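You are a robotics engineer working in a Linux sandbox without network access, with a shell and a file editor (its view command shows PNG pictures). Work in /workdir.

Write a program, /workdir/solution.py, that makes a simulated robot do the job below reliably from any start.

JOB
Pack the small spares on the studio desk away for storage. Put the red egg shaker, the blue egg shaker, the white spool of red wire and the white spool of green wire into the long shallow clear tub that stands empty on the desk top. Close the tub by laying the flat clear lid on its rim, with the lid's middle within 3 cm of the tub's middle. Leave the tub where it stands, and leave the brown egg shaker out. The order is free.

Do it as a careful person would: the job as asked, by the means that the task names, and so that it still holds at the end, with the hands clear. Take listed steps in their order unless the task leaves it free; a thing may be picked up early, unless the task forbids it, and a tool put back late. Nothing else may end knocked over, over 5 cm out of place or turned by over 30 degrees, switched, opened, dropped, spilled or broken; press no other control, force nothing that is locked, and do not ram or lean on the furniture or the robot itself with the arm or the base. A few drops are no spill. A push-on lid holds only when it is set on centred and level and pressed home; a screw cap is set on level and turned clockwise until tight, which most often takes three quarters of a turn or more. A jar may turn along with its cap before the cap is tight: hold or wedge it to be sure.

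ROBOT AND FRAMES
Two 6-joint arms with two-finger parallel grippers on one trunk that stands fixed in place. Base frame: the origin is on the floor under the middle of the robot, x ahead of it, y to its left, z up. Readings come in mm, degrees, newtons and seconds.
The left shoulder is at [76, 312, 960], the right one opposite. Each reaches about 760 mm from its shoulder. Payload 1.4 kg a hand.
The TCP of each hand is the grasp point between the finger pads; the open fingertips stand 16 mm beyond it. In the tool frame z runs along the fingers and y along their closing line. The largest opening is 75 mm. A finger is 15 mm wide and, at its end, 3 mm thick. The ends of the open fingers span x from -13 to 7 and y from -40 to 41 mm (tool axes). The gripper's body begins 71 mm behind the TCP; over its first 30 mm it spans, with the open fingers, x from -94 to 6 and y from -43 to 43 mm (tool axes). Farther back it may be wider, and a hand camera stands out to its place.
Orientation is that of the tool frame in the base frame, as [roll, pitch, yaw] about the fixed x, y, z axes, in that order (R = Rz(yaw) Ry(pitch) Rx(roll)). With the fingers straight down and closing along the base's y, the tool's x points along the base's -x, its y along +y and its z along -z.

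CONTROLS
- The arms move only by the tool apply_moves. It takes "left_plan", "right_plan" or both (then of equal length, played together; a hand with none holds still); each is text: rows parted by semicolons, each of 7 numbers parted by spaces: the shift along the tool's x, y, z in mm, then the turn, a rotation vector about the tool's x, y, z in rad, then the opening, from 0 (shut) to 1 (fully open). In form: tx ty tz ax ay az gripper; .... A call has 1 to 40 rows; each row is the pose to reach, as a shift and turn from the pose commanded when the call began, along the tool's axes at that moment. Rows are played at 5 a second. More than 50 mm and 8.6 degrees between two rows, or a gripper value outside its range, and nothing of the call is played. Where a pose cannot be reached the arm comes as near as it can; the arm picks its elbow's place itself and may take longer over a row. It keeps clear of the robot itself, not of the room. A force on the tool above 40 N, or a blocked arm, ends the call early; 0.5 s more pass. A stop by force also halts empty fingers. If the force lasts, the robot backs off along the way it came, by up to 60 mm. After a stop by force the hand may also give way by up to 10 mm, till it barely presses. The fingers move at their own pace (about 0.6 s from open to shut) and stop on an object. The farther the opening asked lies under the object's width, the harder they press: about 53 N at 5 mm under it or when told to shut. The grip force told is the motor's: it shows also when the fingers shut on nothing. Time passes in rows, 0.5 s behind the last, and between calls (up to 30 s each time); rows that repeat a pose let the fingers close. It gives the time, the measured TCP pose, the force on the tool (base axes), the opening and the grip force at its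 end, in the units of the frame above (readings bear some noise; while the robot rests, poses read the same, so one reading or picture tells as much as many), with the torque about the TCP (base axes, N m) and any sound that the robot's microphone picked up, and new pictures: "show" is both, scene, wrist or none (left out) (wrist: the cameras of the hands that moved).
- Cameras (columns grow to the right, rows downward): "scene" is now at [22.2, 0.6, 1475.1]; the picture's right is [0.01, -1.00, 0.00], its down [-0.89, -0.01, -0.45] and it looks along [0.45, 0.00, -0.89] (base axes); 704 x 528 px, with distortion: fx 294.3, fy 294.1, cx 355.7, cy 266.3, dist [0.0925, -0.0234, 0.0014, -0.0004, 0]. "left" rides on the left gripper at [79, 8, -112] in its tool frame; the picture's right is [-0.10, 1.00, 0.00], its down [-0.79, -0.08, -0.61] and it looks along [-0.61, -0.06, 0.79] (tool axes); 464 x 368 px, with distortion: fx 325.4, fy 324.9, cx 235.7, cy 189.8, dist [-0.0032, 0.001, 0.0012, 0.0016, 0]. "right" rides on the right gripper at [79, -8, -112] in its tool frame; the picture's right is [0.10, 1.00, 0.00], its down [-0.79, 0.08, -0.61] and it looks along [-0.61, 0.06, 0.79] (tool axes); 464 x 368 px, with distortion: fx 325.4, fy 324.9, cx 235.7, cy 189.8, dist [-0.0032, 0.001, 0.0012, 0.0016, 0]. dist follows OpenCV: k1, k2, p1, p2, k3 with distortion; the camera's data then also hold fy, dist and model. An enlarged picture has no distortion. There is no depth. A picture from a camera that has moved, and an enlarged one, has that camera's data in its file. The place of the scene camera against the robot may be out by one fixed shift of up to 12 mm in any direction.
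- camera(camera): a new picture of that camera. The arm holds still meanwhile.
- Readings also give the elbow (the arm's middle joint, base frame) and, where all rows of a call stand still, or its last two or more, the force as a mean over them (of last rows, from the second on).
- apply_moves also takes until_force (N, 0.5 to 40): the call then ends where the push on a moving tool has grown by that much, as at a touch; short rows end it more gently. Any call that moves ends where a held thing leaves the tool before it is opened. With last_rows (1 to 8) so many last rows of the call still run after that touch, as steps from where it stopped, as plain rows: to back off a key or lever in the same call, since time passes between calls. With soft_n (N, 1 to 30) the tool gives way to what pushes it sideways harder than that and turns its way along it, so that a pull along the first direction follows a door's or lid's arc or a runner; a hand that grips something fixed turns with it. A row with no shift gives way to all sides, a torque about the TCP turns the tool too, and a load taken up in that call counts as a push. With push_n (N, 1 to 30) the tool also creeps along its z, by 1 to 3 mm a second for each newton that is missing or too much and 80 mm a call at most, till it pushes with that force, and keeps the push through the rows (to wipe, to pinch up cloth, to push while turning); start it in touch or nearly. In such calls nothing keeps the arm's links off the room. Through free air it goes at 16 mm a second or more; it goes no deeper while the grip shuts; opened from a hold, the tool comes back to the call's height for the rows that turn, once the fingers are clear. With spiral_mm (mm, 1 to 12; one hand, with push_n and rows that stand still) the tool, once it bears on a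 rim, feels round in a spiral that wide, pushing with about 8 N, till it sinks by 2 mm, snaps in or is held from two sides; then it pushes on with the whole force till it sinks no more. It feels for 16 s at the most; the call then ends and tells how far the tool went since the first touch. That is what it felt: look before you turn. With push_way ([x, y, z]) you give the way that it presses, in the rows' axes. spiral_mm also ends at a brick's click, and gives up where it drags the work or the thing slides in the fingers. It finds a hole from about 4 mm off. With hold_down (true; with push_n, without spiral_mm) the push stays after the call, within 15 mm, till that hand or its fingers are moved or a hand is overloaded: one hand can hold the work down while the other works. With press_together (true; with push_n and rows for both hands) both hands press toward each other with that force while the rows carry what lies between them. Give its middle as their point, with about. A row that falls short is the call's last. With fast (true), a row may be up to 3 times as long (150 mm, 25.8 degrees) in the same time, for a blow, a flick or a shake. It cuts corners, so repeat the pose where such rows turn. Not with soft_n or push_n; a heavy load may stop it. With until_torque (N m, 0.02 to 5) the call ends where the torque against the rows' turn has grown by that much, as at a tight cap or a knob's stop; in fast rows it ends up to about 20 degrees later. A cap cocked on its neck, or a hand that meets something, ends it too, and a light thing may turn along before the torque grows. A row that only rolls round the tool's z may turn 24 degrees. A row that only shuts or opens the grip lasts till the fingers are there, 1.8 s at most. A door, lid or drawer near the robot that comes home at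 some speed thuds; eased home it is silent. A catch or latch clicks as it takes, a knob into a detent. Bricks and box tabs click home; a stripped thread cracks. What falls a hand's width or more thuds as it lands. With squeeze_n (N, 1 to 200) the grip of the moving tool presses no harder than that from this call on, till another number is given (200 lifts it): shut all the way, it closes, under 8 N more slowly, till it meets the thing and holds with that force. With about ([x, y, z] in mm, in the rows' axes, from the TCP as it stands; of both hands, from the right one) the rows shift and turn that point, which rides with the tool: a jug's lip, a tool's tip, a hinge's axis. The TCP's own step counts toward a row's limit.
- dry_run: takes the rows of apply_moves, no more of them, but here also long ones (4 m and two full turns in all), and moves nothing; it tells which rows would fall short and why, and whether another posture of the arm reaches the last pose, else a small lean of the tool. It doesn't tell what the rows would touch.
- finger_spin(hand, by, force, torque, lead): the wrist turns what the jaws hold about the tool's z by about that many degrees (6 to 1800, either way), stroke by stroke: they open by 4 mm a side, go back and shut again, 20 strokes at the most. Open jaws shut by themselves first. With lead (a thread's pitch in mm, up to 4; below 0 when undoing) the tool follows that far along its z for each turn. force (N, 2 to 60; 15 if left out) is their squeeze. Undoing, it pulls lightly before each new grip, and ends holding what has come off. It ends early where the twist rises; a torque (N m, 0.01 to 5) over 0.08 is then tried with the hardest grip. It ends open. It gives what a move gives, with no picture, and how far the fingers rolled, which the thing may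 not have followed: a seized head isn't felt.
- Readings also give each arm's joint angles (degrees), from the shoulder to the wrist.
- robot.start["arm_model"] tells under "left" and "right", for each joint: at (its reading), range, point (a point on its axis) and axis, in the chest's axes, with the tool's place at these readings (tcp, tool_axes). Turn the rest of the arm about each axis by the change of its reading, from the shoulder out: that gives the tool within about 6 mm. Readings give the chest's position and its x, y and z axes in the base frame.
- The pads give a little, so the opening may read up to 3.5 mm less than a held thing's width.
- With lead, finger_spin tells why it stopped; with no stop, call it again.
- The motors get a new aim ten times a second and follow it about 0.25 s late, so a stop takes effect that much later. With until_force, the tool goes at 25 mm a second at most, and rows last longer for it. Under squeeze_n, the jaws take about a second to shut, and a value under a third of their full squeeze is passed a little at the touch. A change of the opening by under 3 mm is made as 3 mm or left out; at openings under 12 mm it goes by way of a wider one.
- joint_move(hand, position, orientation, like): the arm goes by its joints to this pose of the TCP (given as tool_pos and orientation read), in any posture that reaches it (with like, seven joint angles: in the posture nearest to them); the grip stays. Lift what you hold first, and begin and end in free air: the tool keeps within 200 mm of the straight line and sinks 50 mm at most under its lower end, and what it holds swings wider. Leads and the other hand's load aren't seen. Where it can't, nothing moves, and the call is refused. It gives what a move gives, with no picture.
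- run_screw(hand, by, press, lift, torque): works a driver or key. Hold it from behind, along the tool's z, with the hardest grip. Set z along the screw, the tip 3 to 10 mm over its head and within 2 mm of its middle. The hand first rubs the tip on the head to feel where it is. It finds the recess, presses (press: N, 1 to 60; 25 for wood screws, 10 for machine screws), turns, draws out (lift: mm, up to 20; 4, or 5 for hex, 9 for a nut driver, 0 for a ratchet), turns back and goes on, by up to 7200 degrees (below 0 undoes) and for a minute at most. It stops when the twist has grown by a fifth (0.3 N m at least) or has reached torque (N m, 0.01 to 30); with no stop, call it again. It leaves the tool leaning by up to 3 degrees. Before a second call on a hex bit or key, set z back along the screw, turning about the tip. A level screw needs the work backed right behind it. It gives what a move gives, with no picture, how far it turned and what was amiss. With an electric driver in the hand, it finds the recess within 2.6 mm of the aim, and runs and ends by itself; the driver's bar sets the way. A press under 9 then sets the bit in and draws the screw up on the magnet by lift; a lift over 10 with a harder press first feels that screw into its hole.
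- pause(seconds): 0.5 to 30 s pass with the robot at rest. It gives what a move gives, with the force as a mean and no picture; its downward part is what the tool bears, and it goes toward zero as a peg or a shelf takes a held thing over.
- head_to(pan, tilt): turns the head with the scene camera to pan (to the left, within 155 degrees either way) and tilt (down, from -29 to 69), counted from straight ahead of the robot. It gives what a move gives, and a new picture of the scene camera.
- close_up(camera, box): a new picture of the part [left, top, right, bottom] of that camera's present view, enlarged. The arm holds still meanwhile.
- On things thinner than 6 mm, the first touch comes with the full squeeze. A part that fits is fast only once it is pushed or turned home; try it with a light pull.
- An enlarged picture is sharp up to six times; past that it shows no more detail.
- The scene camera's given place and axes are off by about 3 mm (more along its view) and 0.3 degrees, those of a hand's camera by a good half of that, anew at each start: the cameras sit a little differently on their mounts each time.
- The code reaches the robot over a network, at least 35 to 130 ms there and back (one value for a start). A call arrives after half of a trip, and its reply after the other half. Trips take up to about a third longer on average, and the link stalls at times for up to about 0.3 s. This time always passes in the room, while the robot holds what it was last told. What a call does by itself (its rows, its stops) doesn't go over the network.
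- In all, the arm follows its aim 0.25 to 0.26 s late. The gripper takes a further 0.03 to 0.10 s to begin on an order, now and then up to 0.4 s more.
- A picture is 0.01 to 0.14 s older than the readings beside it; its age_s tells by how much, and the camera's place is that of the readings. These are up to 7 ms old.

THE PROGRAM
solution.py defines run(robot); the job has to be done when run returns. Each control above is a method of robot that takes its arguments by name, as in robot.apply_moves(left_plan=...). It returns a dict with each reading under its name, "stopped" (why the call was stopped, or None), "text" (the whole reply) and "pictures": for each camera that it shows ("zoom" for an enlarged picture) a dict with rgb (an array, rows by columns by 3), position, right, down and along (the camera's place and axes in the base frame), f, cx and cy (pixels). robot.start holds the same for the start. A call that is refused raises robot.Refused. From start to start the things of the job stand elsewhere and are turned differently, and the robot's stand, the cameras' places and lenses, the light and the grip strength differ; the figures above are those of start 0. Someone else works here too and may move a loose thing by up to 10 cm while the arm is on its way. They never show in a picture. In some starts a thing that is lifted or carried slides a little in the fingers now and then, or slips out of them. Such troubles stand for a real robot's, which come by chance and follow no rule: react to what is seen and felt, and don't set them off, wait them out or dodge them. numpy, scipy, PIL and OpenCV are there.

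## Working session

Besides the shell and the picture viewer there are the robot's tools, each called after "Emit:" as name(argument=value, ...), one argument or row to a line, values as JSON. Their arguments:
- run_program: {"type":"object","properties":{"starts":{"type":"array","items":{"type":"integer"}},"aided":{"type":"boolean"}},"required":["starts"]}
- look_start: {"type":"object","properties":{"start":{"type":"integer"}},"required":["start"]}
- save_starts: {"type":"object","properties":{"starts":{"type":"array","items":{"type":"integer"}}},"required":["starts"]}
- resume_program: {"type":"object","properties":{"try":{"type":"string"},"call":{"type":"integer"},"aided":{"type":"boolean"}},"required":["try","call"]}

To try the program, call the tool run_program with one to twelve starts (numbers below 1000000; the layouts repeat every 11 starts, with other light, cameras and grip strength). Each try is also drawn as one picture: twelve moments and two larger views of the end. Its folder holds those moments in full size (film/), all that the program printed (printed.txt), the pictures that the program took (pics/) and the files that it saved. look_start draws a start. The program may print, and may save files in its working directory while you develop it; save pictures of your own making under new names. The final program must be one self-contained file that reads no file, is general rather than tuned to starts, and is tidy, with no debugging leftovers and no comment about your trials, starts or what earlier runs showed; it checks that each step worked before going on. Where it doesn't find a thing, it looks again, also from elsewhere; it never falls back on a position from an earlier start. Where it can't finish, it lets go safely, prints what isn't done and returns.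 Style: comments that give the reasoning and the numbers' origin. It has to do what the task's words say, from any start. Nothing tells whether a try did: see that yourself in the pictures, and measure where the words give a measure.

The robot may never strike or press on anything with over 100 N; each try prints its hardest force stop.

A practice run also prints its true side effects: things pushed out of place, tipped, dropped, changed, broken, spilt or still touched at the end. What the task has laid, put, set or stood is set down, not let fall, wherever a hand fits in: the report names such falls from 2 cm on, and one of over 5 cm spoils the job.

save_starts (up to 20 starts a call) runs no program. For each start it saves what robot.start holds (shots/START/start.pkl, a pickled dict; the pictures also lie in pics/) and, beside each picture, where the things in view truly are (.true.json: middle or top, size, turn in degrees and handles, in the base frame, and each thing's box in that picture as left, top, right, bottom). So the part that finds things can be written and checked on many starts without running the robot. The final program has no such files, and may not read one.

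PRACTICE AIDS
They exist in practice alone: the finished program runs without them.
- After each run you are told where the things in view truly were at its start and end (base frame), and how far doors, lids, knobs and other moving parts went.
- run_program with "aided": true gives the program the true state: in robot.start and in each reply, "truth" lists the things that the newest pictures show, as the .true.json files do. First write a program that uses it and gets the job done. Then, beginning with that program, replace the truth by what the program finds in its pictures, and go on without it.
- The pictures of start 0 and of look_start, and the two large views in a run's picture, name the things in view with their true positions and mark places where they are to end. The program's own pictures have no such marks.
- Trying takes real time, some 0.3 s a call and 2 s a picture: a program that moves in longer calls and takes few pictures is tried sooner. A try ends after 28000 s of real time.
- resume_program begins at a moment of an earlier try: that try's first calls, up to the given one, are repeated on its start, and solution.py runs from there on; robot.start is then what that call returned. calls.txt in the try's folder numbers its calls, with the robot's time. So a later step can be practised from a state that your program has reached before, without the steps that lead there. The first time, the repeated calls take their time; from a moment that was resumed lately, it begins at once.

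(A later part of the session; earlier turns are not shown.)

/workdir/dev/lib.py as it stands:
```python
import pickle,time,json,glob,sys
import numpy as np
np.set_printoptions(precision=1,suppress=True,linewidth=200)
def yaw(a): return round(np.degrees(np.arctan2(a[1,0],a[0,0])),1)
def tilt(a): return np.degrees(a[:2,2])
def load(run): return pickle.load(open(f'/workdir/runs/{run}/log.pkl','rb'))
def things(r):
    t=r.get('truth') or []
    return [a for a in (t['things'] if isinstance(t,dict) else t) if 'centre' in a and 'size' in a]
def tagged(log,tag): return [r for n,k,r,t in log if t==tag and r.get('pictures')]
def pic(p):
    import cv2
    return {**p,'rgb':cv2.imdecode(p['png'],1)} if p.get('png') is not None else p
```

Emit:
run_program(
  starts=[35,36,37,38,39,40,41,42,43],
  aided=true,
)

```text
start 35: the program ran to its end; ended at 339 s after 211 calls; force stops 0; side effects: none; picture: runs/009_start35/film.png
truly, at the start (base frame, mm): wire spool middle [524.0, 351.0, 835.0], turned -123.0 degrees; clear tub top [530.0, 50.0, 823.0], turned 0.0 degrees; egg shaker middle [541.0, 445.0, 848.0], turned -176.0 degrees; egg shaker middle [461.0, -218.0, 848.0], turned -163.0 degrees; wire spool middle [555.0, -187.0, 835.0], turned 93.0 degrees; tub lid middle [510.0, -370.0, 873.0], turned -90.0 degrees; clear tub middle [530.0, 50.0, 857.0], turned 0.0 degrees; fuse box middle [510.0, -370.0, 845.0], turned -90.0 degrees; white note key middle [479.0, 537.0, 610.0], slid to -0.0 (shut 0.0, open 9.0); white note key middle [479.0, 561.0, 610.0], slid to -0.0 (shut 0.0, open 9.0); white note key middle [487.0, 512.0, 610.0], slid to -0.0 (shut 0.0, open 9.0); white note key middle [487.0, 492.0, 610.0], slid to -0.0 (shut 0.0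, open 9.0); step thirteen pad button middle [338.0, -420.0, 587.0], slid to -0.0 (shut 0.0, open 3.0); white note key middle [479.0, 467.0, 610.0], slid to -0.0 (shut 0.0, open 9.0); white note key middle [487.0, 586.0, 610.0], slid to -0.0 (shut 0.0, open 9.0); white note key middle [479.0, -262.0, 610.0], slid to -0.0 (shut 0.0, open 9.0)
truly, at the end (base frame, mm): wire spool middle [528.0, 89.0, 839.0], turned -134.0 degrees; clear tub top [530.0, 50.0, 823.0], turned 0.0 degrees; egg shaker middle [528.0, 159.0, 852.0], turned 92.0 degrees; egg shaker middle [535.0, 10.0, 852.0], turned 124.0 degrees; wire spool middle [530.0, -56.0, 839.0], turned 91.0 degrees; tub lid middle [529.0, 49.0, 898.0], turned 0.0 degrees; clear tub middle [530.0, 50.0, 857.0], turned 0.0 degrees; guitar pick middle [380.0, -639.0, 821.0], turned -90.0 degrees; copper tumbler middle [440.0, -675.0, 888.0], turned -90.0 degrees; fuse box middle [510.0, -370.0, 845.0], turned -90.0 degrees
truly, parts that move: white note key slides from 0 (shut) to 9 (open) mm: -0 at the start, -0 to -0 on the way, -0 at the end; step thirteen pad button slides from 0 (shut) to 3 (open) mm: -0 at the start, -0 to -0 on the way, -0 at the end; step nine pad button slides from 0 (shut) to 3 (open) mm: -0 at the start, -0 to -0 on the way, -0 at the end; step five pad button slides from 0 (shut) to 3 (open) mm: -0 at the start, -0 to -0 on the way, -0 at the end; step fourteen pad button slides from 0 (shut) to 3 (open) mm: -0 at the start, -0 to -0 on the way, -0 at the end; black note key slides from 0 (shut) to 9 (open) mm: -0 at the start, -0 to -0 on the way, -0 at the end; filter box high knob turns from 0 (shut) to 270 (open) degrees: 135 at the start, 135 to 135 on the way, 135 at the end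; filter box mid knob turns from 0 (shut) to 270 (open) degrees: 135 at the start, 135 to 135 on the way, 135 at the end
Trying again: the red egg is not where it was seen.
Trying again: the green spool is not where it was seen.
The lid lies 5 mm from the tub's middle, turned by 0.5 degrees.

start 36: the program ran to its end; ended at 141 s after 103 calls; force stops 0; side effects: none; picture: runs/009_start36/film.png
truly, at the start (base frame, mm): wire spool middle [532.0, 232.0, 835.0], turned -67.0 degrees; clear tub top [594.0, -9.0, 823.0], turned -2.0 degrees; egg shaker middle [628.0, 337.0, 848.0], turned 90.0 degrees; egg shaker middle [546.0, -242.0, 848.0], turned -151.0 degrees; wire spool middle [657.0, -262.0, 835.0], turned -3.0 degrees; tub lid middle [560.0, -420.0, 873.0], turned -90.0 degrees; clear tub middle [594.0, -9.0, 857.0], turned -2.0 degrees; fuse box middle [560.0, -420.0, 845.0], turned -90.0 degrees; white note key middle [529.0, 323.0, 610.0], slid to -0.0 (shut 0.0, open 9.0); controller d key middle [529.0, 252.0, 610.0], slid to -0.0 (shut 0.0, open 9.0); white note key middle [537.0, 298.0, 610.0], slid to -0.0 (shut 0.0, open 9.0); controller c key middle [537.0, 278.0, 610.0], slid to -0.0 (shut 0.0, open 9.0); white note key middle [529.0, 346.0, 610.0], slid to -0.0 (shut 0.0, open 9.0); controller e key middle [537.0, 227.0, 610.0], slid to -0.0 (shut 0.0, open 9.0); white note key middle [537.0, 372.0, 610.0], slid to -0.0 (shut 0.0, open 9.0); black note key middle [571.0, 311.0, 617.0], slid to -0.0 (shut 0.0, open 9.0)
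truly, at the end (base frame, mm): wire spool middle [598.0, 16.0, 839.0], turned -3.0 degrees; clear tub top [594.0, -9.0, 823.0], turned -2.0 degrees; egg shaker middle [628.0, 337.0, 848.0], turned 90.0 degrees; egg shaker middle [545.0, -242.0, 848.0], turned -151.0 degrees; wire spool middle [657.0, -262.0, 835.0], turned -3.0 degrees; tub lid middle [560.0, -420.0, 873.0], turned -90.0 degrees; clear tub middle [594.0, -9.0, 857.0], turned -2.0 degrees; fuse box middle [560.0, -420.0, 845.0], turned -90.0 degrees; wrist rest middle [720.0, -185.0, 829.0]; index card middle [760.0, -365.0, 821.0], turned -102.0 degrees; computer mouse middle [820.0, -185.0, 839.0], turned -80.0 degrees; black note key middle [571.0, -229.0, 617.0], slid to -0.0 (shut 0.0, open 9.0); black note key middle [571.0, -253.0, 617.0], slid to -0.0 (shut 0.0, open 9.0); black note key middle [571.0, -182.0, 617.0], slid to -0.0 (shut 0.0, open 9.0); black note key middle [571.0, -300.0, 617.0], slid to -0.0 (shut 0.0, open 9.0); white note key middle [529.0, -241.0, 610.0], slid to -0.0 (shut 0.0, open 9.0)
truly, parts that move: white note key slides from 0 (shut) to 9 (open) mm: -0 at the start, -0 to -0 on the way, -0 at the end; controller d key slides from 0 (shut) to 9 (open) mm: -0 at the start, -0 to -0 on the way, -0 at the end; controller c key slides from 0 (shut) to 9 (open) mm: -0 at the start, -0 to -0 on the way, -0 at the end; controller e key slides from 0 (shut) to 9 (open) mm: -0 at the start, -0 to -0 on the way, -0 at the end; black note key slides from 0 (shut) to 9 (open) mm: -0 at the start, -0 to -0 on the way, -0 at the end; step thirteen pad button slides from 0 (shut) to 3 (open) mm: -0 at the start, -0 to -0 on the way, -0 at the end; step nine pad button slides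 from 0 (shut) to 3 (open) mm: -0 at the start, -0 to -0 on the way, -0 at the end; filter box high knob turns from 0 (shut) to 270 (open) degrees: 135 at the start, 135 to 135 on the way, 135 at the end
Trying again: the red egg is not where it was seen.
Trying again: the red egg is not where it was seen.
Stopped: row 1 steps farther than a row can; nothing moved.
Not done: the green spool was not seen in the tub.
Not done: the blue egg was not seen in the tub.
Not done: the red egg was not seen in the tub.
Not done: the lid does not lie on the middle of the tub.

start 37: the program ran to its end; ended at 283 s after 184 calls; force stops 0; side effects: none; picture: runs/009_start37/film.png
truly, at the start (base frame, mm): wire spool middle [552.0, 271.0, 835.0], turned -32.0 degrees; clear tub top [580.0, 50.0, 823.0], turned 0.0 degrees; egg shaker middle [555.0, -220.0, 848.0], turned 34.0 degrees; wire spool middle [645.0, -214.0, 835.0], turned 64.0 degrees; tub lid middle [560.0, -370.0, 873.0], turned -90.0 degrees; clear tub middle [580.0, 50.0, 857.0], turned 0.0 degrees; fuse box middle [560.0, -370.0, 845.0], turned -90.0 degrees; controller d key middle [529.0, 302.0, 610.0], slid to -0.0 (shut 0.0, open 9.0); controller e key middle [537.0, 277.0, 610.0], slid to -0.0 (shut 0.0, open 9.0); controller c key middle [537.0, 328.0, 610.0], slid to -0.0 (shut 0.0, open 9.0); controller f key middle [537.0, 257.0, 610.0], slid to -0.0 (shut 0.0, open 9.0); controller g key middle [529.0, 232.0, 610.0], slid to -0.0 (shut 0.0, open 9.0); white note key middle [537.0, 348.0, 610.0], slid to -0.0 (shut 0.0, open 9.0); white note key middle [529.0, 373.0, 610.0], slid to -0.0 (shut 0.0, open 9.0); controller a key middle [529.0, 208.0, 610.0], slid to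 -0.0 (shut 0.0, open 9.0); black note key middle [571.0, 291.0, 617.0], slid to -0.0 (shut 0.0, open 9.0)
truly, at the end (base frame, mm): wire spool middle [533.0, 145.0, 839.0], turned -123.0 degrees; clear tub top [580.0, 50.0, 823.0], turned 0.0 degrees; egg shaker middle [606.0, 146.0, 852.0], turned -119.0 degrees; egg shaker middle [594.0, 75.0, 852.0], turned 150.0 degrees; wire spool middle [582.0, -27.0, 839.0], turned 73.0 degrees; tub lid middle [581.0, 51.0, 898.0], turned 0.0 degrees; clear tub middle [580.0, 50.0, 857.0], turned 0.0 degrees; guitar pick middle [430.0, -639.0, 821.0], turned -90.0 degrees; copper tumbler middle [490.0, -675.0, 888.0], turned -90.0 degrees
truly, parts that move: controller d key slides from 0 (shut) to 9 (open) mm: -0 at the start, -0 to -0 on the way, -0 at the end; controller e key slides from 0 (shut) to 9 (open) mm: -0 at the start, -0 to -0 on the way, -0 at the end; controller c key slides from 0 (shut) to 9 (open) mm: -0 at the start, -0 to -0 on the way, -0 at the end; controller f key slides from 0 (shut) to 9 (open) mm: -0 at the start, -0 to -0 on the way, -0 at the end; controller g key slides from 0 (shut) to 9 (open) mm: -0 at the start, -0 to -0 on the way, -0 at the end; white note key slides from 0 (shut) to 9 (open) mm: -0 at the start, -0 to -0 on the way, -0 at the end; controller a key slides from 0 (shut) to 9 (open) mm: -0 at the start, -0 to -0 on the way, -0 at the end; black note key slides from 0 (shut) to 9 (open) mm: -0 at the start, -0 to -0 on the way, -0 at the end
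The lid lies 1 mm from the tub's middle, turned by 0.2 degrees.

start 38: the program ran to its end; ended at 343 s after 205 calls; force stops 0; side effects: none; picture: runs/009_start38/film.png
truly, at the start (base frame, mm): wire spool middle [539.0, 328.0, 835.0], turned -129.0 degrees; clear tub top [542.0, 27.0, 823.0], turned 2.0 degrees; egg shaker middle [669.0, 342.0, 848.0], turned 110.0 degrees; egg shaker middle [490.0, -236.0, 848.0], turned -70.0 degrees; wire spool middle [602.0, -221.0, 835.0], turned 32.0 degrees; tub lid middle [560.0, -420.0, 873.0], turned -90.0 degrees; clear tub middle [542.0, 27.0, 857.0], turned 2.0 degrees; fuse box middle [560.0, -420.0, 845.0], turned -90.0 degrees; white note key middle [529.0, 511.0, 610.0], slid to -0.0 (shut 0.0, open 9.0); white note key middle [529.0, 487.0, 610.0], slid to -0.0 (shut 0.0, open 9.0); white note key middle [529.0, 581.0, 610.0], slid to -0.0 (shut 0.0, open 9.0); white note key middle [537.0, 536.0, 610.0], slid to -0.0 (shut 0.0, open 9.0); white note key middle [537.0, 556.0, 610.0], slid to -0.0 (shut 0.0, open 9.0); white note key middle [537.0, 462.0, 610.0], slid to -0.0 (shut 0.0, open 9.0); white note key middle [537.0, 607.0, 610.0], slid to -0.0 (shut 0.0, open 9.0); white note key middle [537.0, 442.0, 610.0], slid to -0.0 (shut 0.0, open 9.0)
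truly, at the end (base frame, mm): wire spool middle [528.0, 56.0, 839.0], turned -123.0 degrees; egg shaker middle [544.0, -17.0, 852.0], turned 28.0 degrees; egg shaker middle [540.0, -84.0, 852.0], turned 6.0 degrees; wire spool middle [552.0, 122.0, 839.0], turned 86.0 degrees; tub lid middle [540.0, 29.0, 898.0], turned 1.0 degrees; clear tub middle [542.0, 27.0, 857.0], turned 2.0 degrees; guitar pick middle [430.0, -689.0, 821.0], turned -90.0 degrees; copper tumbler middle [490.0, -725.0, 888.0], turned -90.0 degrees
truly, parts that move: white note key slides from 0 (shut) to 9 (open) mm: -0 at the start, -0 to -0 on the way, -0 at the end; step thirteen pad button slides from 0 (shut) to 3 (open) mm: -0 at the start, -0 to -0 on the way, -0 at the end; step nine pad button slides from 0 (shut) to 3 (open) mm: -0 at the start, -0 to -0 on the way, -0 at the end; black note key slides from 0 (shut) to 9 (open) mm: -0 at the start, -0 to -0 on the way, -0 at the end; filter box mid knob turns from 0 (shut) to 270 (open) degrees: 135 at the start, 135 to 135 on the way, 135 at the end; filter box high knob turns from 0 (shut) to 270 (open) degrees: 135 at the start, 135 to 135 on the way, 135 at the end; filter box low knob turns from 0 (shut) to 270 (open) degrees: 135 at the start, 135 to 135 on the way, 135 at the end; controller c key slides from 0 (shut) to 9 (open) mm: -0 at the start, -0 to -0 on the way, -0 at the end
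The lid lies 4 mm from the tub's middle, turned by -0.1 degrees.

start 39: the program ran to its end; ended at 305 s after 201 calls; force stops 0; side effects: none; picture: runs/009_start39/film.png
truly, at the start (base frame, mm): wire spool middle [446.0, 316.0, 835.0], turned 173.0 degrees; clear tub top [530.0, 50.0, 823.0], turned 0.0 degrees; egg shaker middle [518.0, 287.0, 848.0], turned -176.0 degrees; egg shaker middle [438.0, -204.0, 848.0], turned -84.0 degrees; wire spool middle [596.0, -192.0, 835.0], turned -40.0 degrees; tub lid middle [510.0, -370.0, 873.0], turned -90.0 degrees; clear tub middle [530.0, 50.0, 857.0], turned 0.0 degrees; fuse box middle [510.0, -370.0, 845.0], turned -90.0 degrees; controller d key middle [479.0, 302.0, 610.0], slid to -0.0 (shut 0.0, open 9.0); controller e key middle [487.0, 277.0, 610.0], slid to -0.0 (shut 0.0, open 9.0); controller c key middle [487.0, 328.0, 610.0], slid to -0.0 (shut 0.0, open 9.0); controller f key middle [487.0, 257.0, 610.0], slid to -0.0 (shut 0.0, open 9.0); white note key middle [487.0, 348.0, 610.0], slid to -0.0 (shut 0.0, open 9.0); black note key middle [521.0, 291.0, 617.0], slid to -0.0 (shut 0.0, open 9.0); black note key middle [521.0, 314.0, 617.0], slid to -0.0 (shut 0.0, open 9.0); controller g key middle [479.0, 232.0, 610.0], slid to -0.0 (shut 0.0, open 9.0)
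truly, at the end (base frame, mm): wire spool middle [505.0, 26.0, 839.0], turned 179.0 degrees; clear tub top [530.0, 50.0, 823.0], turned 0.0 degrees; egg shaker middle [523.0, 168.0, 852.0], turned 19.0 degrees; egg shaker middle [547.0, 82.0, 852.0], turned 0.0 degrees; wire spool middle [531.0, -54.0, 839.0], turned -16.0 degrees; tub lid middle [531.0, 49.0, 898.0], turned 0.0 degrees; clear tub middle [530.0, 50.0, 857.0], turned 0.0 degrees; guitar pick middle [380.0, -639.0, 821.0], turned -90.0 degrees; copper tumbler middle [440.0, -675.0, 888.0], turned -90.0 degrees; fuse box middle [510.0, -370.0, 845.0], turned -90.0 degrees
truly, parts that move: controller d key slides from 0 (shut) to 9 (open) mm: -0 at the start, -0 to -0 on the way, -0 at the end; controller e key slides from 0 (shut) to 9 (open) mm: -0 at the start, -0 to -0 on the way, -0 at the end; controller c key slides from 0 (shut) to 9 (open) mm: -0 at the start, -0 to -0 on the way, -0 at the end; controller f key slides from 0 (shut) to 9 (open) mm: -0 at the start, -0 to -0 on the way, -0 at the end; white note key slides from 0 (shut) to 9 (open) mm: -0 at the start, -0 to -0 on the way, -0 at the end; black note key slides from 0 (shut) to 9 (open) mm: -0 at the start, -0 to -0 on the way, -0 at the end; controller g key slides from 0 (shut) to 9 (open) mm: -0 at the start, -0 to -0 on the way, -0 at the end; step thirteen pad button slides from 0 (shut) to 3 (open) mm: -0 at the start, -0 to -0 on the way, -0 at the end
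Trying again: the red spool is not where it was seen.
The lid lies 2 mm from the tub's middle, turned by -0.2 degrees.

start 40: the program ran to its end; ended at 209 s after 148 calls; force stops 1, the hardest at 40 N; side effects: none; picture: runs/009_start40/film.png
truly, at the start (base frame, mm): wire spool middle [475.0, 377.0, 835.0], turned -176.0 degrees; clear tub top [530.0, 0.0, 823.0], turned 0.0 degrees; egg shaker middle [596.0, 319.0, 848.0], turned 169.0 degrees; egg shaker middle [502.0, -253.0, 848.0], turned 105.0 degrees; wire spool middle [576.0, -277.0, 835.0], turned 104.0 degrees; tub lid middle [510.0, -420.0, 873.0], turned -90.0 degrees; clear tub middle [530.0, 0.0, 857.0], turned 0.0 degrees; fuse box middle [510.0, -420.0, 845.0], turned -90.0 degrees; white note key middle [479.0, 511.0, 610.0], slid to -0.0 (shut 0.0, open 9.0); white note key middle [479.0, 487.0, 610.0], slid to -0.0 (shut 0.0, open 9.0); white note key middle [487.0, 536.0, 610.0], slid to -0.0 (shut 0.0, open 9.0); white note key middle [487.0, 556.0, 610.0], slid to -0.0 (shut 0.0, open 9.0); white note key middle [479.0, 581.0, 610.0], slid to -0.0 (shut 0.0, open 9.0); white note key middle [487.0, 462.0, 610.0], slid to -0.0 (shut 0.0, open 9.0); white note key middle [487.0, 442.0, 610.0], slid to -0.0 (shut 0.0, open 9.0); black note key middle [521.0, 523.0, 617.0], slid to -0.0 (shut 0.0, open 9.0)
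truly, at the end (base frame, mm): wire spool middle [531.0, 40.0, 839.0], turned 177.0 degrees; clear tub top [530.0, 0.0, 823.0], turned 0.0 degrees; egg shaker middle [596.0, 319.0, 848.0], turned 169.0 degrees; egg shaker middle [506.0, -121.0, 852.0], turned -169.0 degrees; wire spool middle [576.0, -277.0, 835.0], turned 104.0 degrees; tub lid middle [510.0, -420.0, 873.0], turned -90.0 degrees; clear tub middle [530.0, 0.0, 857.0], turned 0.0 degrees; fuse box middle [510.0, -420.0, 845.0], turned -90.0 degrees; wrist rest middle [670.0, -185.0, 829.0]; index card middle [710.0, -365.0, 821.0], turned -102.0 degrees; computer mouse middle [770.0, -185.0, 839.0], turned -80.0 degrees; clay shaker middle [810.0, -415.0, 859.0], turned -90.0 degrees; thumb drive middle [826.0, -322.0, 825.0], turned -10.0 degrees; stone ornament middle [750.0, -500.0, 891.0], turned -90.0 degrees; backup dock copy button middle [872.0, -397.0, 906.0], slid to -0.0 (shut 0.0, open 3.0); backup dock eject button middle [872.0, -432.0, 906.0], slid to -0.0 (shut 0.0, open 3.0)
truly, parts that move: white note key slides from 0 (shut) to 9 (open) mm: -0 at the start, -0 to -0 on the way, -0 at the end; black note key slides from 0 (shut) to 9 (open) mm: -0 at the start, -0 to -0 on the way, -0 at the end; step thirteen pad button slides from 0 (shut) to 3 (open) mm: -0 at the start, -0 to -0 on the way, -0 at the end; filter box low knob turns from 0 (shut) to 270 (open) degrees: 135 at the start, 135 to 135 on the way, 135 at the end; filter box mid knob turns from 0 (shut) to 270 (open) degrees: 135 at the start, 135 to 135 on the way, 135 at the end; filter box high knob turns from 0 (shut) to 270 (open) degrees: 135 at the start, 135 to 135 on the way, 135 at the end; step fifteen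 pad button slides from 0 (shut) to 3 (open) mm: -0 at the start, -0 to -0 on the way, -0 at the end; step fourteen pad button slides from 0 (shut) to 3 (open) mm: -0 at the start, -0 to -0 on the way, -0 at the end
Trying again: the right arm was stopped: stopped in row 3 (right hand): the force on the tool passed its limit at 40 N (the readings are from after the stop); the commanded pose is now the measured one.
Stopped: row 1 steps farther than a row can; nothing moved.
Not done: the blue egg was not seen in the tub.
Not done: the green spool was not seen in the tub.
Not done: the lid does not lie on the middle of the tub.

start 41: the program ran to its end; ended at 448 s after 266 calls; force stops 0; side effects: none; picture: runs/009_start41/film.png
truly, at the start (base frame, mm): wire spool middle [530.0, 355.0, 835.0], turned -177.0 degrees; clear tub top [536.0, 31.0, 823.0], turned -178.0 degrees; egg shaker middle [595.0, 303.0, 848.0], turned -93.0 degrees; egg shaker middle [504.0, -285.0, 848.0], turned -102.0 degrees; wire spool middle [584.0, -272.0, 835.0], turned -173.0 degrees; tub lid middle [510.0, -420.0, 873.0], turned -90.0 degrees; clear tub middle [536.0, 31.0, 857.0], turned -178.0 degrees; fuse box middle [510.0, -420.0, 845.0], turned -90.0 degrees; white note key middle [479.0, 511.0, 610.0], slid to -0.0 (shut 0.0, open 9.0); white note key middle [479.0, 487.0, 610.0], slid to -0.0 (shut 0.0, open 9.0); white note key middle [487.0, 536.0, 610.0], slid to -0.0 (shut 0.0, open 9.0); white note key middle [487.0, 462.0, 610.0], slid to -0.0 (shut 0.0, open 9.0); white note key middle [487.0, 556.0, 610.0], slid to -0.0 (shut 0.0, open 9.0); white note key middle [479.0, 581.0, 610.0], slid to -0.0 (shut 0.0, open 9.0); white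 note key middle [487.0, 442.0, 610.0], slid to -0.0 (shut 0.0, open 9.0); white note key middle [479.0, 417.0, 610.0], slid to -0.0 (shut 0.0, open 9.0)
truly, at the end (base frame, mm): wire spool middle [547.0, 64.0, 839.0], turned -142.0 degrees; clear tub top [536.0, 31.0, 823.0], turned -178.0 degrees; egg shaker middle [533.0, 135.0, 852.0], turned -172.0 degrees; egg shaker middle [497.0, -297.0, 848.0], turned -88.0 degrees; wire spool middle [563.0, -27.0, 839.0], turned 114.0 degrees; tub lid middle [537.0, 33.0, 898.0], turned 3.0 degrees; clear tub middle [536.0, 31.0, 857.0], turned -178.0 degrees; guitar pick middle [380.0, -689.0, 821.0], turned -90.0 degrees; copper tumbler middle [440.0, -725.0, 888.0], turned -90.0 degrees; fuse box middle [510.0, -420.0, 845.0], turned -90.0 degrees
truly, parts that move: white note key slides from 0 (shut) to 9 (open) mm: -0 at the start, -0 to -0 on the way, -0 at the end; black note key slides from 0 (shut) to 9 (open) mm: -0 at the start, -0 to -0 on the way, -0 at the end; step thirteen pad button slides from 0 (shut) to 3 (open) mm: -0 at the start, -0 to -0 on the way, -0 at the end; filter box low knob turns from 0 (shut) to 270 (open) degrees: 135 at the start, 135 to 135 on the way, 135 at the end; filter box mid knob turns from 0 (shut) to 270 (open) degrees: 135 at the start, 135 to 135 on the way, 135 at the end; filter box high knob turns from 0 (shut) to 270 (open) degrees: 135 at the start, 135 to 135 on the way, 135 at the end; transport save button slides from 0 (shut) to 3 (open) mm: -0 at the start, -0 to -0 on the way, -0 at the end; transport mix fader slides from 0 (shut) to 80 (open) mm: 40 at the start, 40 to 40 on the way, 40 at the end
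Trying again: the red egg is not where it was seen.
Trying again: the red egg is not where it was seen.
Trying again: the red egg is not where it was seen.
Trying again: the red egg is not where it was seen.
Trying again: the red egg is not in the right hand.
Trying again: the green spool is not where it was seen.
Not done: the red egg was not seen in the tub.
The lid lies 2 mm from the tub's middle, turned by 0.9 degrees.

start 42: the program ran to its end; ended at 385 s after 254 calls; force stops 0; side effects: tub b was pushed out of place; picture: runs/009_start42/film.png
truly, at the start (base frame, mm): wire spool middle [549.0, 352.0, 835.0], turned -161.0 degrees; clear tub top [590.0, 76.0, 823.0], turned 7.0 degrees; egg shaker middle [663.0, 308.0, 848.0], turned 40.0 degrees; egg shaker middle [526.0, -276.0, 848.0], turned -76.0 degrees; wire spool middle [616.0, -262.0, 835.0], turned 128.0 degrees; tub lid middle [560.0, -420.0, 873.0], turned -90.0 degrees; clear tub middle [590.0, 76.0, 857.0], turned 7.0 degrees; fuse box middle [560.0, -420.0, 845.0], turned -90.0 degrees; white note key middle [529.0, 511.0, 610.0], slid to -0.0 (shut 0.0, open 9.0); white note key middle [529.0, 487.0, 610.0], slid to -0.0 (shut 0.0, open 9.0); white note key middle [537.0, 536.0, 610.0], slid to -0.0 (shut 0.0, open 9.0); white note key middle [529.0, 581.0, 610.0], slid to -0.0 (shut 0.0, open 9.0); white note key middle [537.0, 556.0, 610.0], slid to -0.0 (shut 0.0, open 9.0); white note key middle [537.0, 462.0, 610.0], slid to -0.0 (shut 0.0, open 9.0); white note key middle [537.0, 442.0, 610.0], slid to -0.0 (shut 0.0, open 9.0); white note key middle [529.0, 417.0, 610.0], slid to -0.0 (shut 0.0, open 9.0)
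truly, at the end (base frame, mm): wire spool middle [556.0, 81.0, 839.0], turned -114.0 degrees; clear tub top [566.0, -21.0, 823.0], turned 1.0 degrees; egg shaker middle [621.0, 9.0, 852.0], turned 40.0 degrees; egg shaker middle [512.0, -114.0, 852.0], turned -155.0 degrees; wire spool middle [570.0, -87.0, 839.0], turned -152.0 degrees; tub lid middle [560.0, -420.0, 873.0], turned -90.0 degrees; clear tub middle [566.0, -21.0, 857.0], turned 1.0 degrees; filter box middle [775.0, 340.0, 831.0], turned -90.0 degrees; keyboard middle [790.0, 85.0, 836.0], turned -90.0 degrees; tablet middle [926.0, 100.0, 885.0], turned -90.0 degrees; egg shaker middle [905.0, 500.0, 980.0], turned -90.0 degrees; transport mix fader middle [825.0, 557.0, 863.0], slid to 40.0 (shut 0.0, open 80.0); black note key middle [571.0, 241.0, 617.0], slid to -0.0 (shut 0.0, open 9.0); black note key middle [571.0, 194.0, 617.0], slid to -0.0 (shut 0.0, open 9.0); black note key middle [571.0, 264.0, 617.0], slid to -0.0 (shut 0.0, open 9.0); black note key middle [571.0, 170.0, 617.0], slid to -0.0 (shut 0.0, open 9.0)
truly, parts that move: white note key slides from 0 (shut) to 9 (open) mm: -0 at the start, -0 to -0 on the way, -0 at the end; step thirteen pad button slides from 0 (shut) to 3 (open) mm: -0 at the start, -0 to -0 on the way, -0 at the end; step nine pad button slides from 0 (shut) to 3 (open) mm: -0 at the start, -0 to -0 on the way, -0 at the end; black note key slides from 0 (shut) to 9 (open) mm: -0 at the start, -0 to -0 on the way, -0 at the end; filter box low knob turns from 0 (shut) to 270 (open) degrees: 135 at the start, 135 to 135 on the way, 135 at the end; filter box mid knob turns from 0 (shut) to 270 (open) degrees: 135 at the start, 135 to 135 on the way, 135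 at the end; filter box high knob turns from 0 (shut) to 270 (open) degrees: 135 at the start, 135 to 135 on the way, 135 at the end; transport save button slides from 0 (shut) to 3 (open) mm: -0 at the start, -0 to -0 on the way, -0 at the end
Trying again: the red egg is not where it was seen.
Trying again: the red spool is not where it was seen.
Trying again: the blue egg is not where it was seen.
Trying again: the tub has been moved.
Stopped: row 1 steps farther than a row can; nothing moved.
Not done: the lid does not lie on the middle of the tub.

start 43: the program ran to its end; ended at 307 s after 189 calls; force stops 0; side effects: none; picture: runs/009_start43/film.png
truly, at the start (base frame, mm): wire spool middle [520.0, 275.0, 835.0], turned 150.0 degrees; clear tub top [505.0, 35.0, 823.0], turned 0.0 degrees; egg shaker middle [634.0, 293.0, 848.0], turned -5.0 degrees; egg shaker middle [462.0, -236.0, 848.0], turned -70.0 degrees; wire spool middle [550.0, -177.0, 835.0], turned 178.0 degrees; tub lid middle [510.0, -370.0, 873.0], turned -90.0 degrees; clear tub middle [505.0, 35.0, 857.0], turned 0.0 degrees; fuse box middle [510.0, -370.0, 845.0], turned -90.0 degrees; controller d key middle [479.0, 302.0, 610.0], slid to -0.0 (shut 0.0, open 9.0); controller c key middle [487.0, 328.0, 610.0], slid to -0.0 (shut 0.0, open 9.0); controller e key middle [487.0, 277.0, 610.0], slid to -0.0 (shut 0.0, open 9.0); white note key middle [487.0, 348.0, 610.0], slid to -0.0 (shut 0.0, open 9.0); controller f key middle [487.0, 257.0, 610.0], slid to -0.0 (shut 0.0, open 9.0); black note key middle [521.0, 314.0, 617.0], slid to -0.0 (shut 0.0, open 9.0); black note key middle [521.0, 291.0, 617.0], slid to -0.0 (shut 0.0, open 9.0); white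 note key middle [479.0, 373.0, 610.0], slid to -0.0 (shut 0.0, open 9.0)
truly, at the end (base frame, mm): wire spool middle [510.0, 142.0, 839.0], turned -17.0 degrees; clear tub top [505.0, 35.0, 823.0], turned 0.0 degrees; egg shaker middle [510.0, -21.0, 852.0], turned -66.0 degrees; egg shaker middle [512.0, -88.0, 852.0], turned -73.0 degrees; wire spool middle [506.0, 46.0, 839.0], turned 91.0 degrees; tub lid middle [504.0, 34.0, 898.0], turned -1.0 degrees; clear tub middle [505.0, 35.0, 857.0], turned 0.0 degrees; guitar pick middle [380.0, -639.0, 821.0], turned -90.0 degrees; copper tumbler middle [440.0, -675.0, 888.0], turned -90.0 degrees; fuse box middle [510.0, -370.0, 845.0], turned -90.0 degrees
truly, parts that move: controller d key slides from 0 (shut) to 9 (open) mm: -0 at the start, -0 to -0 on the way, -0 at the end; controller c key slides from 0 (shut) to 9 (open) mm: -0 at the start, -0 to -0 on the way, -0 at the end; controller e key slides from 0 (shut) to 9 (open) mm: -0 at the start, -0 to -0 on the way, -0 at the end; white note key slides from 0 (shut) to 9 (open) mm: -0 at the start, -0 to -0 on the way, -0 at the end; controller f key slides from 0 (shut) to 9 (open) mm: -0 at the start, -0 to -0 on the way, -0 at the end; black note key slides from 0 (shut) to 9 (open) mm: -0 at the start, -0 to -0 on the way, -0 at the end; step thirteen pad button slides from 0 (shut) to 3 (open) mm: -0 at the start, -0 to -0 on the way, -0 at the end; step nine pad button slides from 0 (shut) to 3 (open) mm: -0 at the start, -0 to -0 on the way, -0 at the end
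The lid lies 2 mm from the tub's middle, turned by -0.5 degrees.
```

```bash
cd /workdir/dev && python3 an.py 009_start36 40 200 | cut -c1-230
```

```text
40 c34 pack/withdraw/rise/reach t50 l [595.4  10.1 898.2] F [-4.5  2.7  0.3] o 68.5 
41 c35 pack/withdraw/rise/reach t51 l [595.7  10.2 935.7] F [ 7.6 -4.7 -0.9] o 68.5 
42 c36 pack/withdraw/rise/reach t52 l [594.2  11.  944.7] F [ 3.2 -1.7 -0.5] o 68.5 
43 c37 pack/withdraw/park t61 l [ 154.2  559.7 1038.2] F [2.1 2.6 3. ] o 74.5 
44 c38 survey/search/find_tub/follow_tub/close_up close_up spo[598 16 839]y-3t0 sha[628 337 848]y90t0 sha[ 546 -242 848]y-151t0 spo[ 657 -262 835]y-3t0 lid[ 560 -420 873]y-90t0 tub[594 -9 857]y-2t0
45 c39 survey/search/find_lid/close_up close_up spo[598 16 839]y-3t0 sha[628 337 848]y90t0 sha[ 546 -242 848]y-151t0 spo[ 657 -262 835]y-3t0 lid[ 560 -420 873]y-90t0 tub[594 -9 857]y-2t0
46 c40 survey/search/find_lid/close_up close_up spo[598 16 839]y-3t0 sha[628 337 848]y90t0 sha[ 546 -242 848]y-151t0 spo[ 657 -262 835]y-3t0 lid[ 560 -420 873]y-90t0 tub[594 -9 857]y-2t0
47 c41 list_spares/close_up close_up spo[598 16 839]y-3t0 sha[628 337 848]y90t0 sha[ 546 -242 848]y-151t0 spo[ 657 -262 835]y-3t0 lid[ 560 -420 873]y-90t0 tub[594 -9 857]y-2t0
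48 c42 list_spares/close_up close_up spo[598 16 839]y-3t0 sha[628 337 848]y90t0 sha[ 546 -242 848]y-151t0 spo[ 657 -262 835]y-3t0 lid[ 560 -420 873]y-90t0 tub[594 -9 857]y-2t0
49    survey tub [594.9  -7.6] 87.8 lid 0.74 [ 560.2 -418.6  874.2] [('red spool', array([600.2,  18. ])), ('blue egg', array([628., 338.])), ('red egg', array([ 545.4, -240.1])), ('green spool', array([ 658.6, -260.9]))] shift [-
50    plan red egg right 15.0 25 15.0 15 [555.5 -96.1 849. ]
51 c43 pack/approach t69 r [ 543.4 -223.6  958.9] F [-6.5 -1.9 -2. ] o 66.0 
52 c44 pack/approach/reach t70 r [ 542.5 -223.8  923.9] F [-0.4 -0.4 -0.2] o 66.0 
53 c45 pack/approach/sight/look camera spo[598 16 839]y-3t0 sha[628 337 848]y90t0 sha[ 546 -242 848]y-151t0 spo[ 657 -262 835]y-3t0 lid[ 560 -420 873]y-90t0 tub[594 -9 857]y-2t0
54    sight (array([ 544.6, -243. ,  849.1]), array([0., 0., 1.]))
55 c46 pack/approach/reach t72 r [ 543.6 -231.   883.8] F [-7.4 -1.6 -1.8] o 66.0 
56 c47 pack/approach/sight/look camera spo[598 16 839]y-3t0 sha[628 337 848]y90t0 sha[ 546 -242 848]y-151t0 spo[ 657 -262 835]y-3t0 lid[ 560 -420 873]y-90t0 tub[594 -9 857]y-2t0
57    sight (array([ 544.9, -244.5,  848.3]), array([0., 0., 1.]))
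58 c48 pack/approach/reach t73 r [ 547.1 -237.6  845.8] F [-9.7 -1.4  0.8] o 66.0 
59 c49 pack/approach/sight/look camera spo[598 16 839]y-3t0 sha[628 337 848]y90t0 sha[ 546 -242 848]y-151t0 spo[ 657 -262 835]y-3t0 lid[ 560 -420 873]y-90t0 tub[594 -9 857]y-2t0
60    sight (array([ 547.3, -258.9,  844.5]), array([0., 0., 1.]))
61 c50 pack/withdraw/rise/reach t75 r [ 543.1 -239.   870.4] F [-2.2 -0.8 -3.2] o 66.0 
62 c51 pack/withdraw/rise/reach t76 r [ 545.7 -238.5  887.7] F [-8.4 -0.6 -2.3] o 66.0 
63 c52 pack/withdraw/rise/reach t78 r [ 544.7 -238.3  950.2] F [-4.1 -1.3 -4.2] o 66.0 
64 c53 pack/withdraw/park t83 r [ 154.1 -559.3 1023.4] F [ 1.4 -2.6  1.2] o 75.0 
65 c54 survey/search/find_tub/follow_tub/close_up close_up spo[598 16 839]y-3t0 sha[628 337 848]y90t0 sha[ 546 -242 848]y-151t0 spo[ 657 -262 835]y-3t0 lid[ 560 -420 873]y-90t0 tub[594 -9 857]y-2t0
66 c55 survey/search/find_lid/close_up close_up spo[598 16 839]y-3t0 sha[628 337 848]y90t0 sha[ 546 -242 848]y-151t0 spo[ 657 -262 835]y-3t0 lid[ 560 -420 873]y-90t0 tub[594 -9 857]y-2t0
67 c56 survey/search/find_lid/close_up close_up spo[598 16 839]y-3t0 sha[628 337 848]y90t0 sha[ 546 -242 848]y-151t0 spo[ 657 -262 835]y-3t0 lid[ 560 -420 873]y-90t0 tub[594 -9 857]y-2t0
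68 c57 list_spares/close_up close_up spo[598 16 839]y-3t0 sha[628 337 848]y90t0 sha[ 546 -242 848]y-151t0 spo[ 657 -262 835]y-3t0 lid[ 560 -420 873]y-90t0 tub[594 -9 857]y-2t0
69 c58 list_spares/close_up close_up spo[598 16 839]y-3t0 sha[628 337 848]y90t0 sha[ 546 -242 848]y-151t0 spo[ 657 -262 835]y-3t0 lid[ 560 -420 873]y-90t0 tub[594 -9 857]y-2t0
70    survey tub [595.   -7.7] 87.8 lid 0.74 [ 560.3 -418.7  874.2] [('red spool', array([600.2,  17.9])), ('blue egg', array([628.1, 337.9])), ('red egg', array([ 545.3, -240.2])), ('green spool', array([ 658.6, -260.9]))] shift 
71    plan red egg right 15.0 25 15.0 15 [555.5 -96.2 849. ]
72 c59 pack/approach t91 r [ 544.1 -223.   968.6] F [-4.2 -1.8 -1.4] o 66.0 
73 c60 pack/approach/reach t92 r [ 541.9 -222.5  934.3] F [-1.4 -1.   1. ] o 66.0 
74 c61 pack/approach/reach t93 r [ 541.7 -222.7  929.7] F [ 1.  -0.8  2. ] o 66.0 
75 c62 pack/approach/reach t94 r [ 541.5 -223.1  924. ] F [5.2 1.  2.1] o 66.0 
76 c63 pack/approach/sight/look camera spo[598 16 839]y-3t0 sha[628 337 848]y90t0 sha[ 546 -242 848]y-151t0 spo[ 657 -262 835]y-3t0 lid[ 560 -420 873]y-90t0 tub[594 -9 857]y-2t0
77    sight (array([ 544.8, -243.3,  849.6]), array([0., 0., 1.]))
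78 c64 pack/approach/reach t95 r [ 549.9 -228.5  888.9] F [0.9 0.5 1.9] o 66.0 
79 c65 pack/approach/reach t96 r [ 543.2 -232.7  871.1] F [4.6 1.6 1.5] o 66.0 
80 c66 pack/approach/reach t97 r [ 541.9 -233.5  876.1] F [8.7 2.9 0.9] o 66.0 
81 c67 pack/approach/sight/look camera spo[598 16 839]y-3t0 sha[628 337 848]y90t0 sha[ 546 -242 848]y-151t0 spo[ 657 -262 835]y-3t0 lid[ 560 -420 873]y-90t0 tub[594 -9 857]y-2t0
82    sight (array([ 545.4, -245.9,  848. ]), array([0., 0., 1.]))
83 c68 pack/approach/reach t99 r [ 552.6 -240.6  862.5] F [-11.9  -0.8   0.2] o 66.0 
84 c69 pack/approach/reach t100 r [ 545.8 -241.6  839.6] F [3.6 1.2 1.6] o 66.0 
85 c70 pack/approach/reach t101 r [ 543.5 -241.8  839.5] F [ 6.   1.7 -1.3] o 66.0 
86 c71 pack/approach/sight/look camera spo[598 16 839]y-3t0 sha[628 337 848]y90t0 sha[ 546 -242 848]y-151t0 spo[ 657 -262 835]y-3t0 lid[ 560 -420 873]y-90t0 tub[594 -9 857]y-2t0
87    sight (array([ 548.3, -264.3,  843. ]), array([0., 0., 1.]))
88 c72 pack/withdraw/rise/reach t102 r [ 536.3 -242.6  874.2] F [ 1.7  0.4 -2. ] o 66.0 
89 c73 pack/withdraw/rise/reach t103 r [ 542.8 -241.1  893.1] F [-8.1 -0.7 -2.2] o 66.0 
90 c74 pack/withdraw/rise/reach t105 r [ 545.3 -241.   881.9] F [-12.7  -3.   -2.5] o 66.0 
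91 c75 pack/withdraw/rise/reach t106 r [ 533.8 -242.6  935. ] F [ 0.3  0.1 -1.6] o 66.0 
92 c76 pack/withdraw/rise/reach t108 r [ 541.9 -241.6  962.5] F [-8.6 -0.9 -3.8] o 66.0 
93 c77 pack/withdraw/rise/reach t108 r [ 549.7 -241.1  952. ] F [-9.1 -0.9 -3.9] o 66.0 
94 c78 pack/withdraw/park t114 r [ 149.1 -561.2  954.6] F [ 1.6 -3.5  1.6] o 75.0 
95 c79 survey/search/find_tub/follow_tub/close_up close_up spo[598 16 839]y-3t0 sha[628 337 848]y90t0 sha[ 546 -242 848]y-151t0 spo[ 657 -262 835]y-3t0 lid[ 560 -420 873]y-90t0 tub[594 -9 857]y-2t0
96 c80 survey/search/find_lid/close_up close_up spo[598 16 839]y-3t0 sha[628 337 848]y90t0 sha[ 546 -242 848]y-151t0 spo[ 657 -262 835]y-3t0 lid[ 560 -420 873]y-90t0 tub[594 -9 857]y-2t0
97 c81 survey/search/find_lid/close_up close_up spo[598 16 839]y-3t0 sha[628 337 848]y90t0 sha[ 546 -242 848]y-151t0 spo[ 657 -262 835]y-3t0 lid[ 560 -420 873]y-90t0 tub[594 -9 857]y-2t0
98 c82 list_spares/close_up close_up spo[598 16 839]y-3t0 sha[628 337 848]y90t0 sha[ 546 -242 848]y-151t0 spo[ 657 -262 835]y-3t0 lid[ 560 -420 873]y-90t0 tub[594 -9 857]y-2t0
99 c83 list_spares/close_up close_up spo[598 16 839]y-3t0 sha[628 337 848]y90t0 sha[ 546 -242 848]y-151t0 spo[ 657 -262 835]y-3t0 lid[ 560 -420 873]y-90t0 tub[594 -9 857]y-2t0
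100    survey tub [594.9  -7.7] 87.8 lid 0.74 [ 560.3 -418.7  874.1] [('red spool', array([600.2,  17.9])), ('blue egg', array([628.1, 337.9])), ('red egg', array([ 545.3, -240.1])), ('green spool', array([ 658.5, -260.9]))] shift
101    plan red egg right 15.0 25 15.0 15 [555.5 -96.2 849. ]
102 c84 pack/approach t121 r [ 501.7 -226.5  996.2] F [ 1.8 -0.7  1.5] o 66.0 
103 c85 pack/approach/reach t122 r [ 531.8 -222.4  951.5] F [-2.7 -0.3 -1.4] o 66.0 
104 c86 pack/approach/reach t124 r [ 535.  -222.4  942.3] F [-7.7 -0.4 -1.7] o 66.0 
105 c87 pack/approach/reach t125 r [ 536.2 -222.6  939.5] F [-6.  -0.6 -2.3] o 66.0 
106 c88 pack/approach/sight/look camera spo[598 16 839]y-3t0 sha[628 337 848]y90t0 sha[ 546 -242 848]y-151t0 spo[ 657 -262 835]y-3t0 lid[ 560 -420 873]y-90t0 tub[594 -9 857]y-2t0
107    sight (array([ 544.8, -244.2,  850. ]), array([0., 0., 1.]))
108 c89 pack/approach/reach t126 r [ 553.2 -227.7  904.9] F [0.  0.4 0.4] o 66.0 
109 c90 pack/approach/reach t128 r [ 550.4 -232.4  878.6] F [-8.1 -1.3 -1.4] o 66.0 
110 c91 pack/approach/reach t128 r [ 542.2 -233.2  872.1] F [10.7  1.5  1.5] o 66.0 
111 c92 pack/approach/sight/look camera spo[598 16 839]y-3t0 sha[628 337 848]y90t0 sha[ 546 -242 848]y-151t0 spo[ 657 -262 835]y-3t0 lid[ 560 -420 873]y-90t0 tub[594 -9 857]y-2t0
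112    sight (array([ 545.7, -245.8,  847.4]), array([0., 0., 1.]))
113 c93 pack/approach/reach t130 r [ 555.5 -238.8  859.4] F [ 1.  -0.2  1.6] o 66.0 
114 c94 pack/approach/reach t131 r [ 550.1 -240.5  844.2] F [3.6 1.  0.3] o 66.0 
115 c95 pack/approach/reach t132 r [ 546.3 -241.2  837.8] F [12.1  2.1  1.2] o 66.0 
116 c96 pack/approach/sight/look camera spo[598 16 839]y-3t0 sha[628 337 848]y90t0 sha[ 546 -242 848]y-151t0 spo[ 657 -262 835]y-3t0 lid[ 560 -420 873]y-90t0 tub[594 -9 857]y-2t0
117    sight (array([ 550.7, -279.4,  836.4]), array([0., 0., 1.]))
118 c97 pack/withdraw/rise/reach t134 r [ 531.3 -243.9  869.2] F [ 4.4  1.5 -0.5] o 66.0 
119 c98 pack/withdraw/rise/reach t135 r [ 541.  -242.1  892.4] F [-8.2 -2.2 -1.8] o 66.0 
120 c99 pack/withdraw/rise/reach t136 r [ 552.2 -241.1  882.9] F [4.  1.1 1. ] o 66.0 
121 c100 pack/withdraw/rise/reach t138 r [ 528.9 -243.5  934.8] F [ 3.1 -0.3 -0.9] o 66.0 
122 c101 pack/withdraw/rise/reach t139 r [ 543.1 -241.7  966.1] F [6.2 1.9 2.7] o 66.0 
123 c102 pack/withdraw/rise/reach t140 r [ 557.9 -241.1  953.5] F [-13.8  -1.8  -4.1] o 66.0 
```

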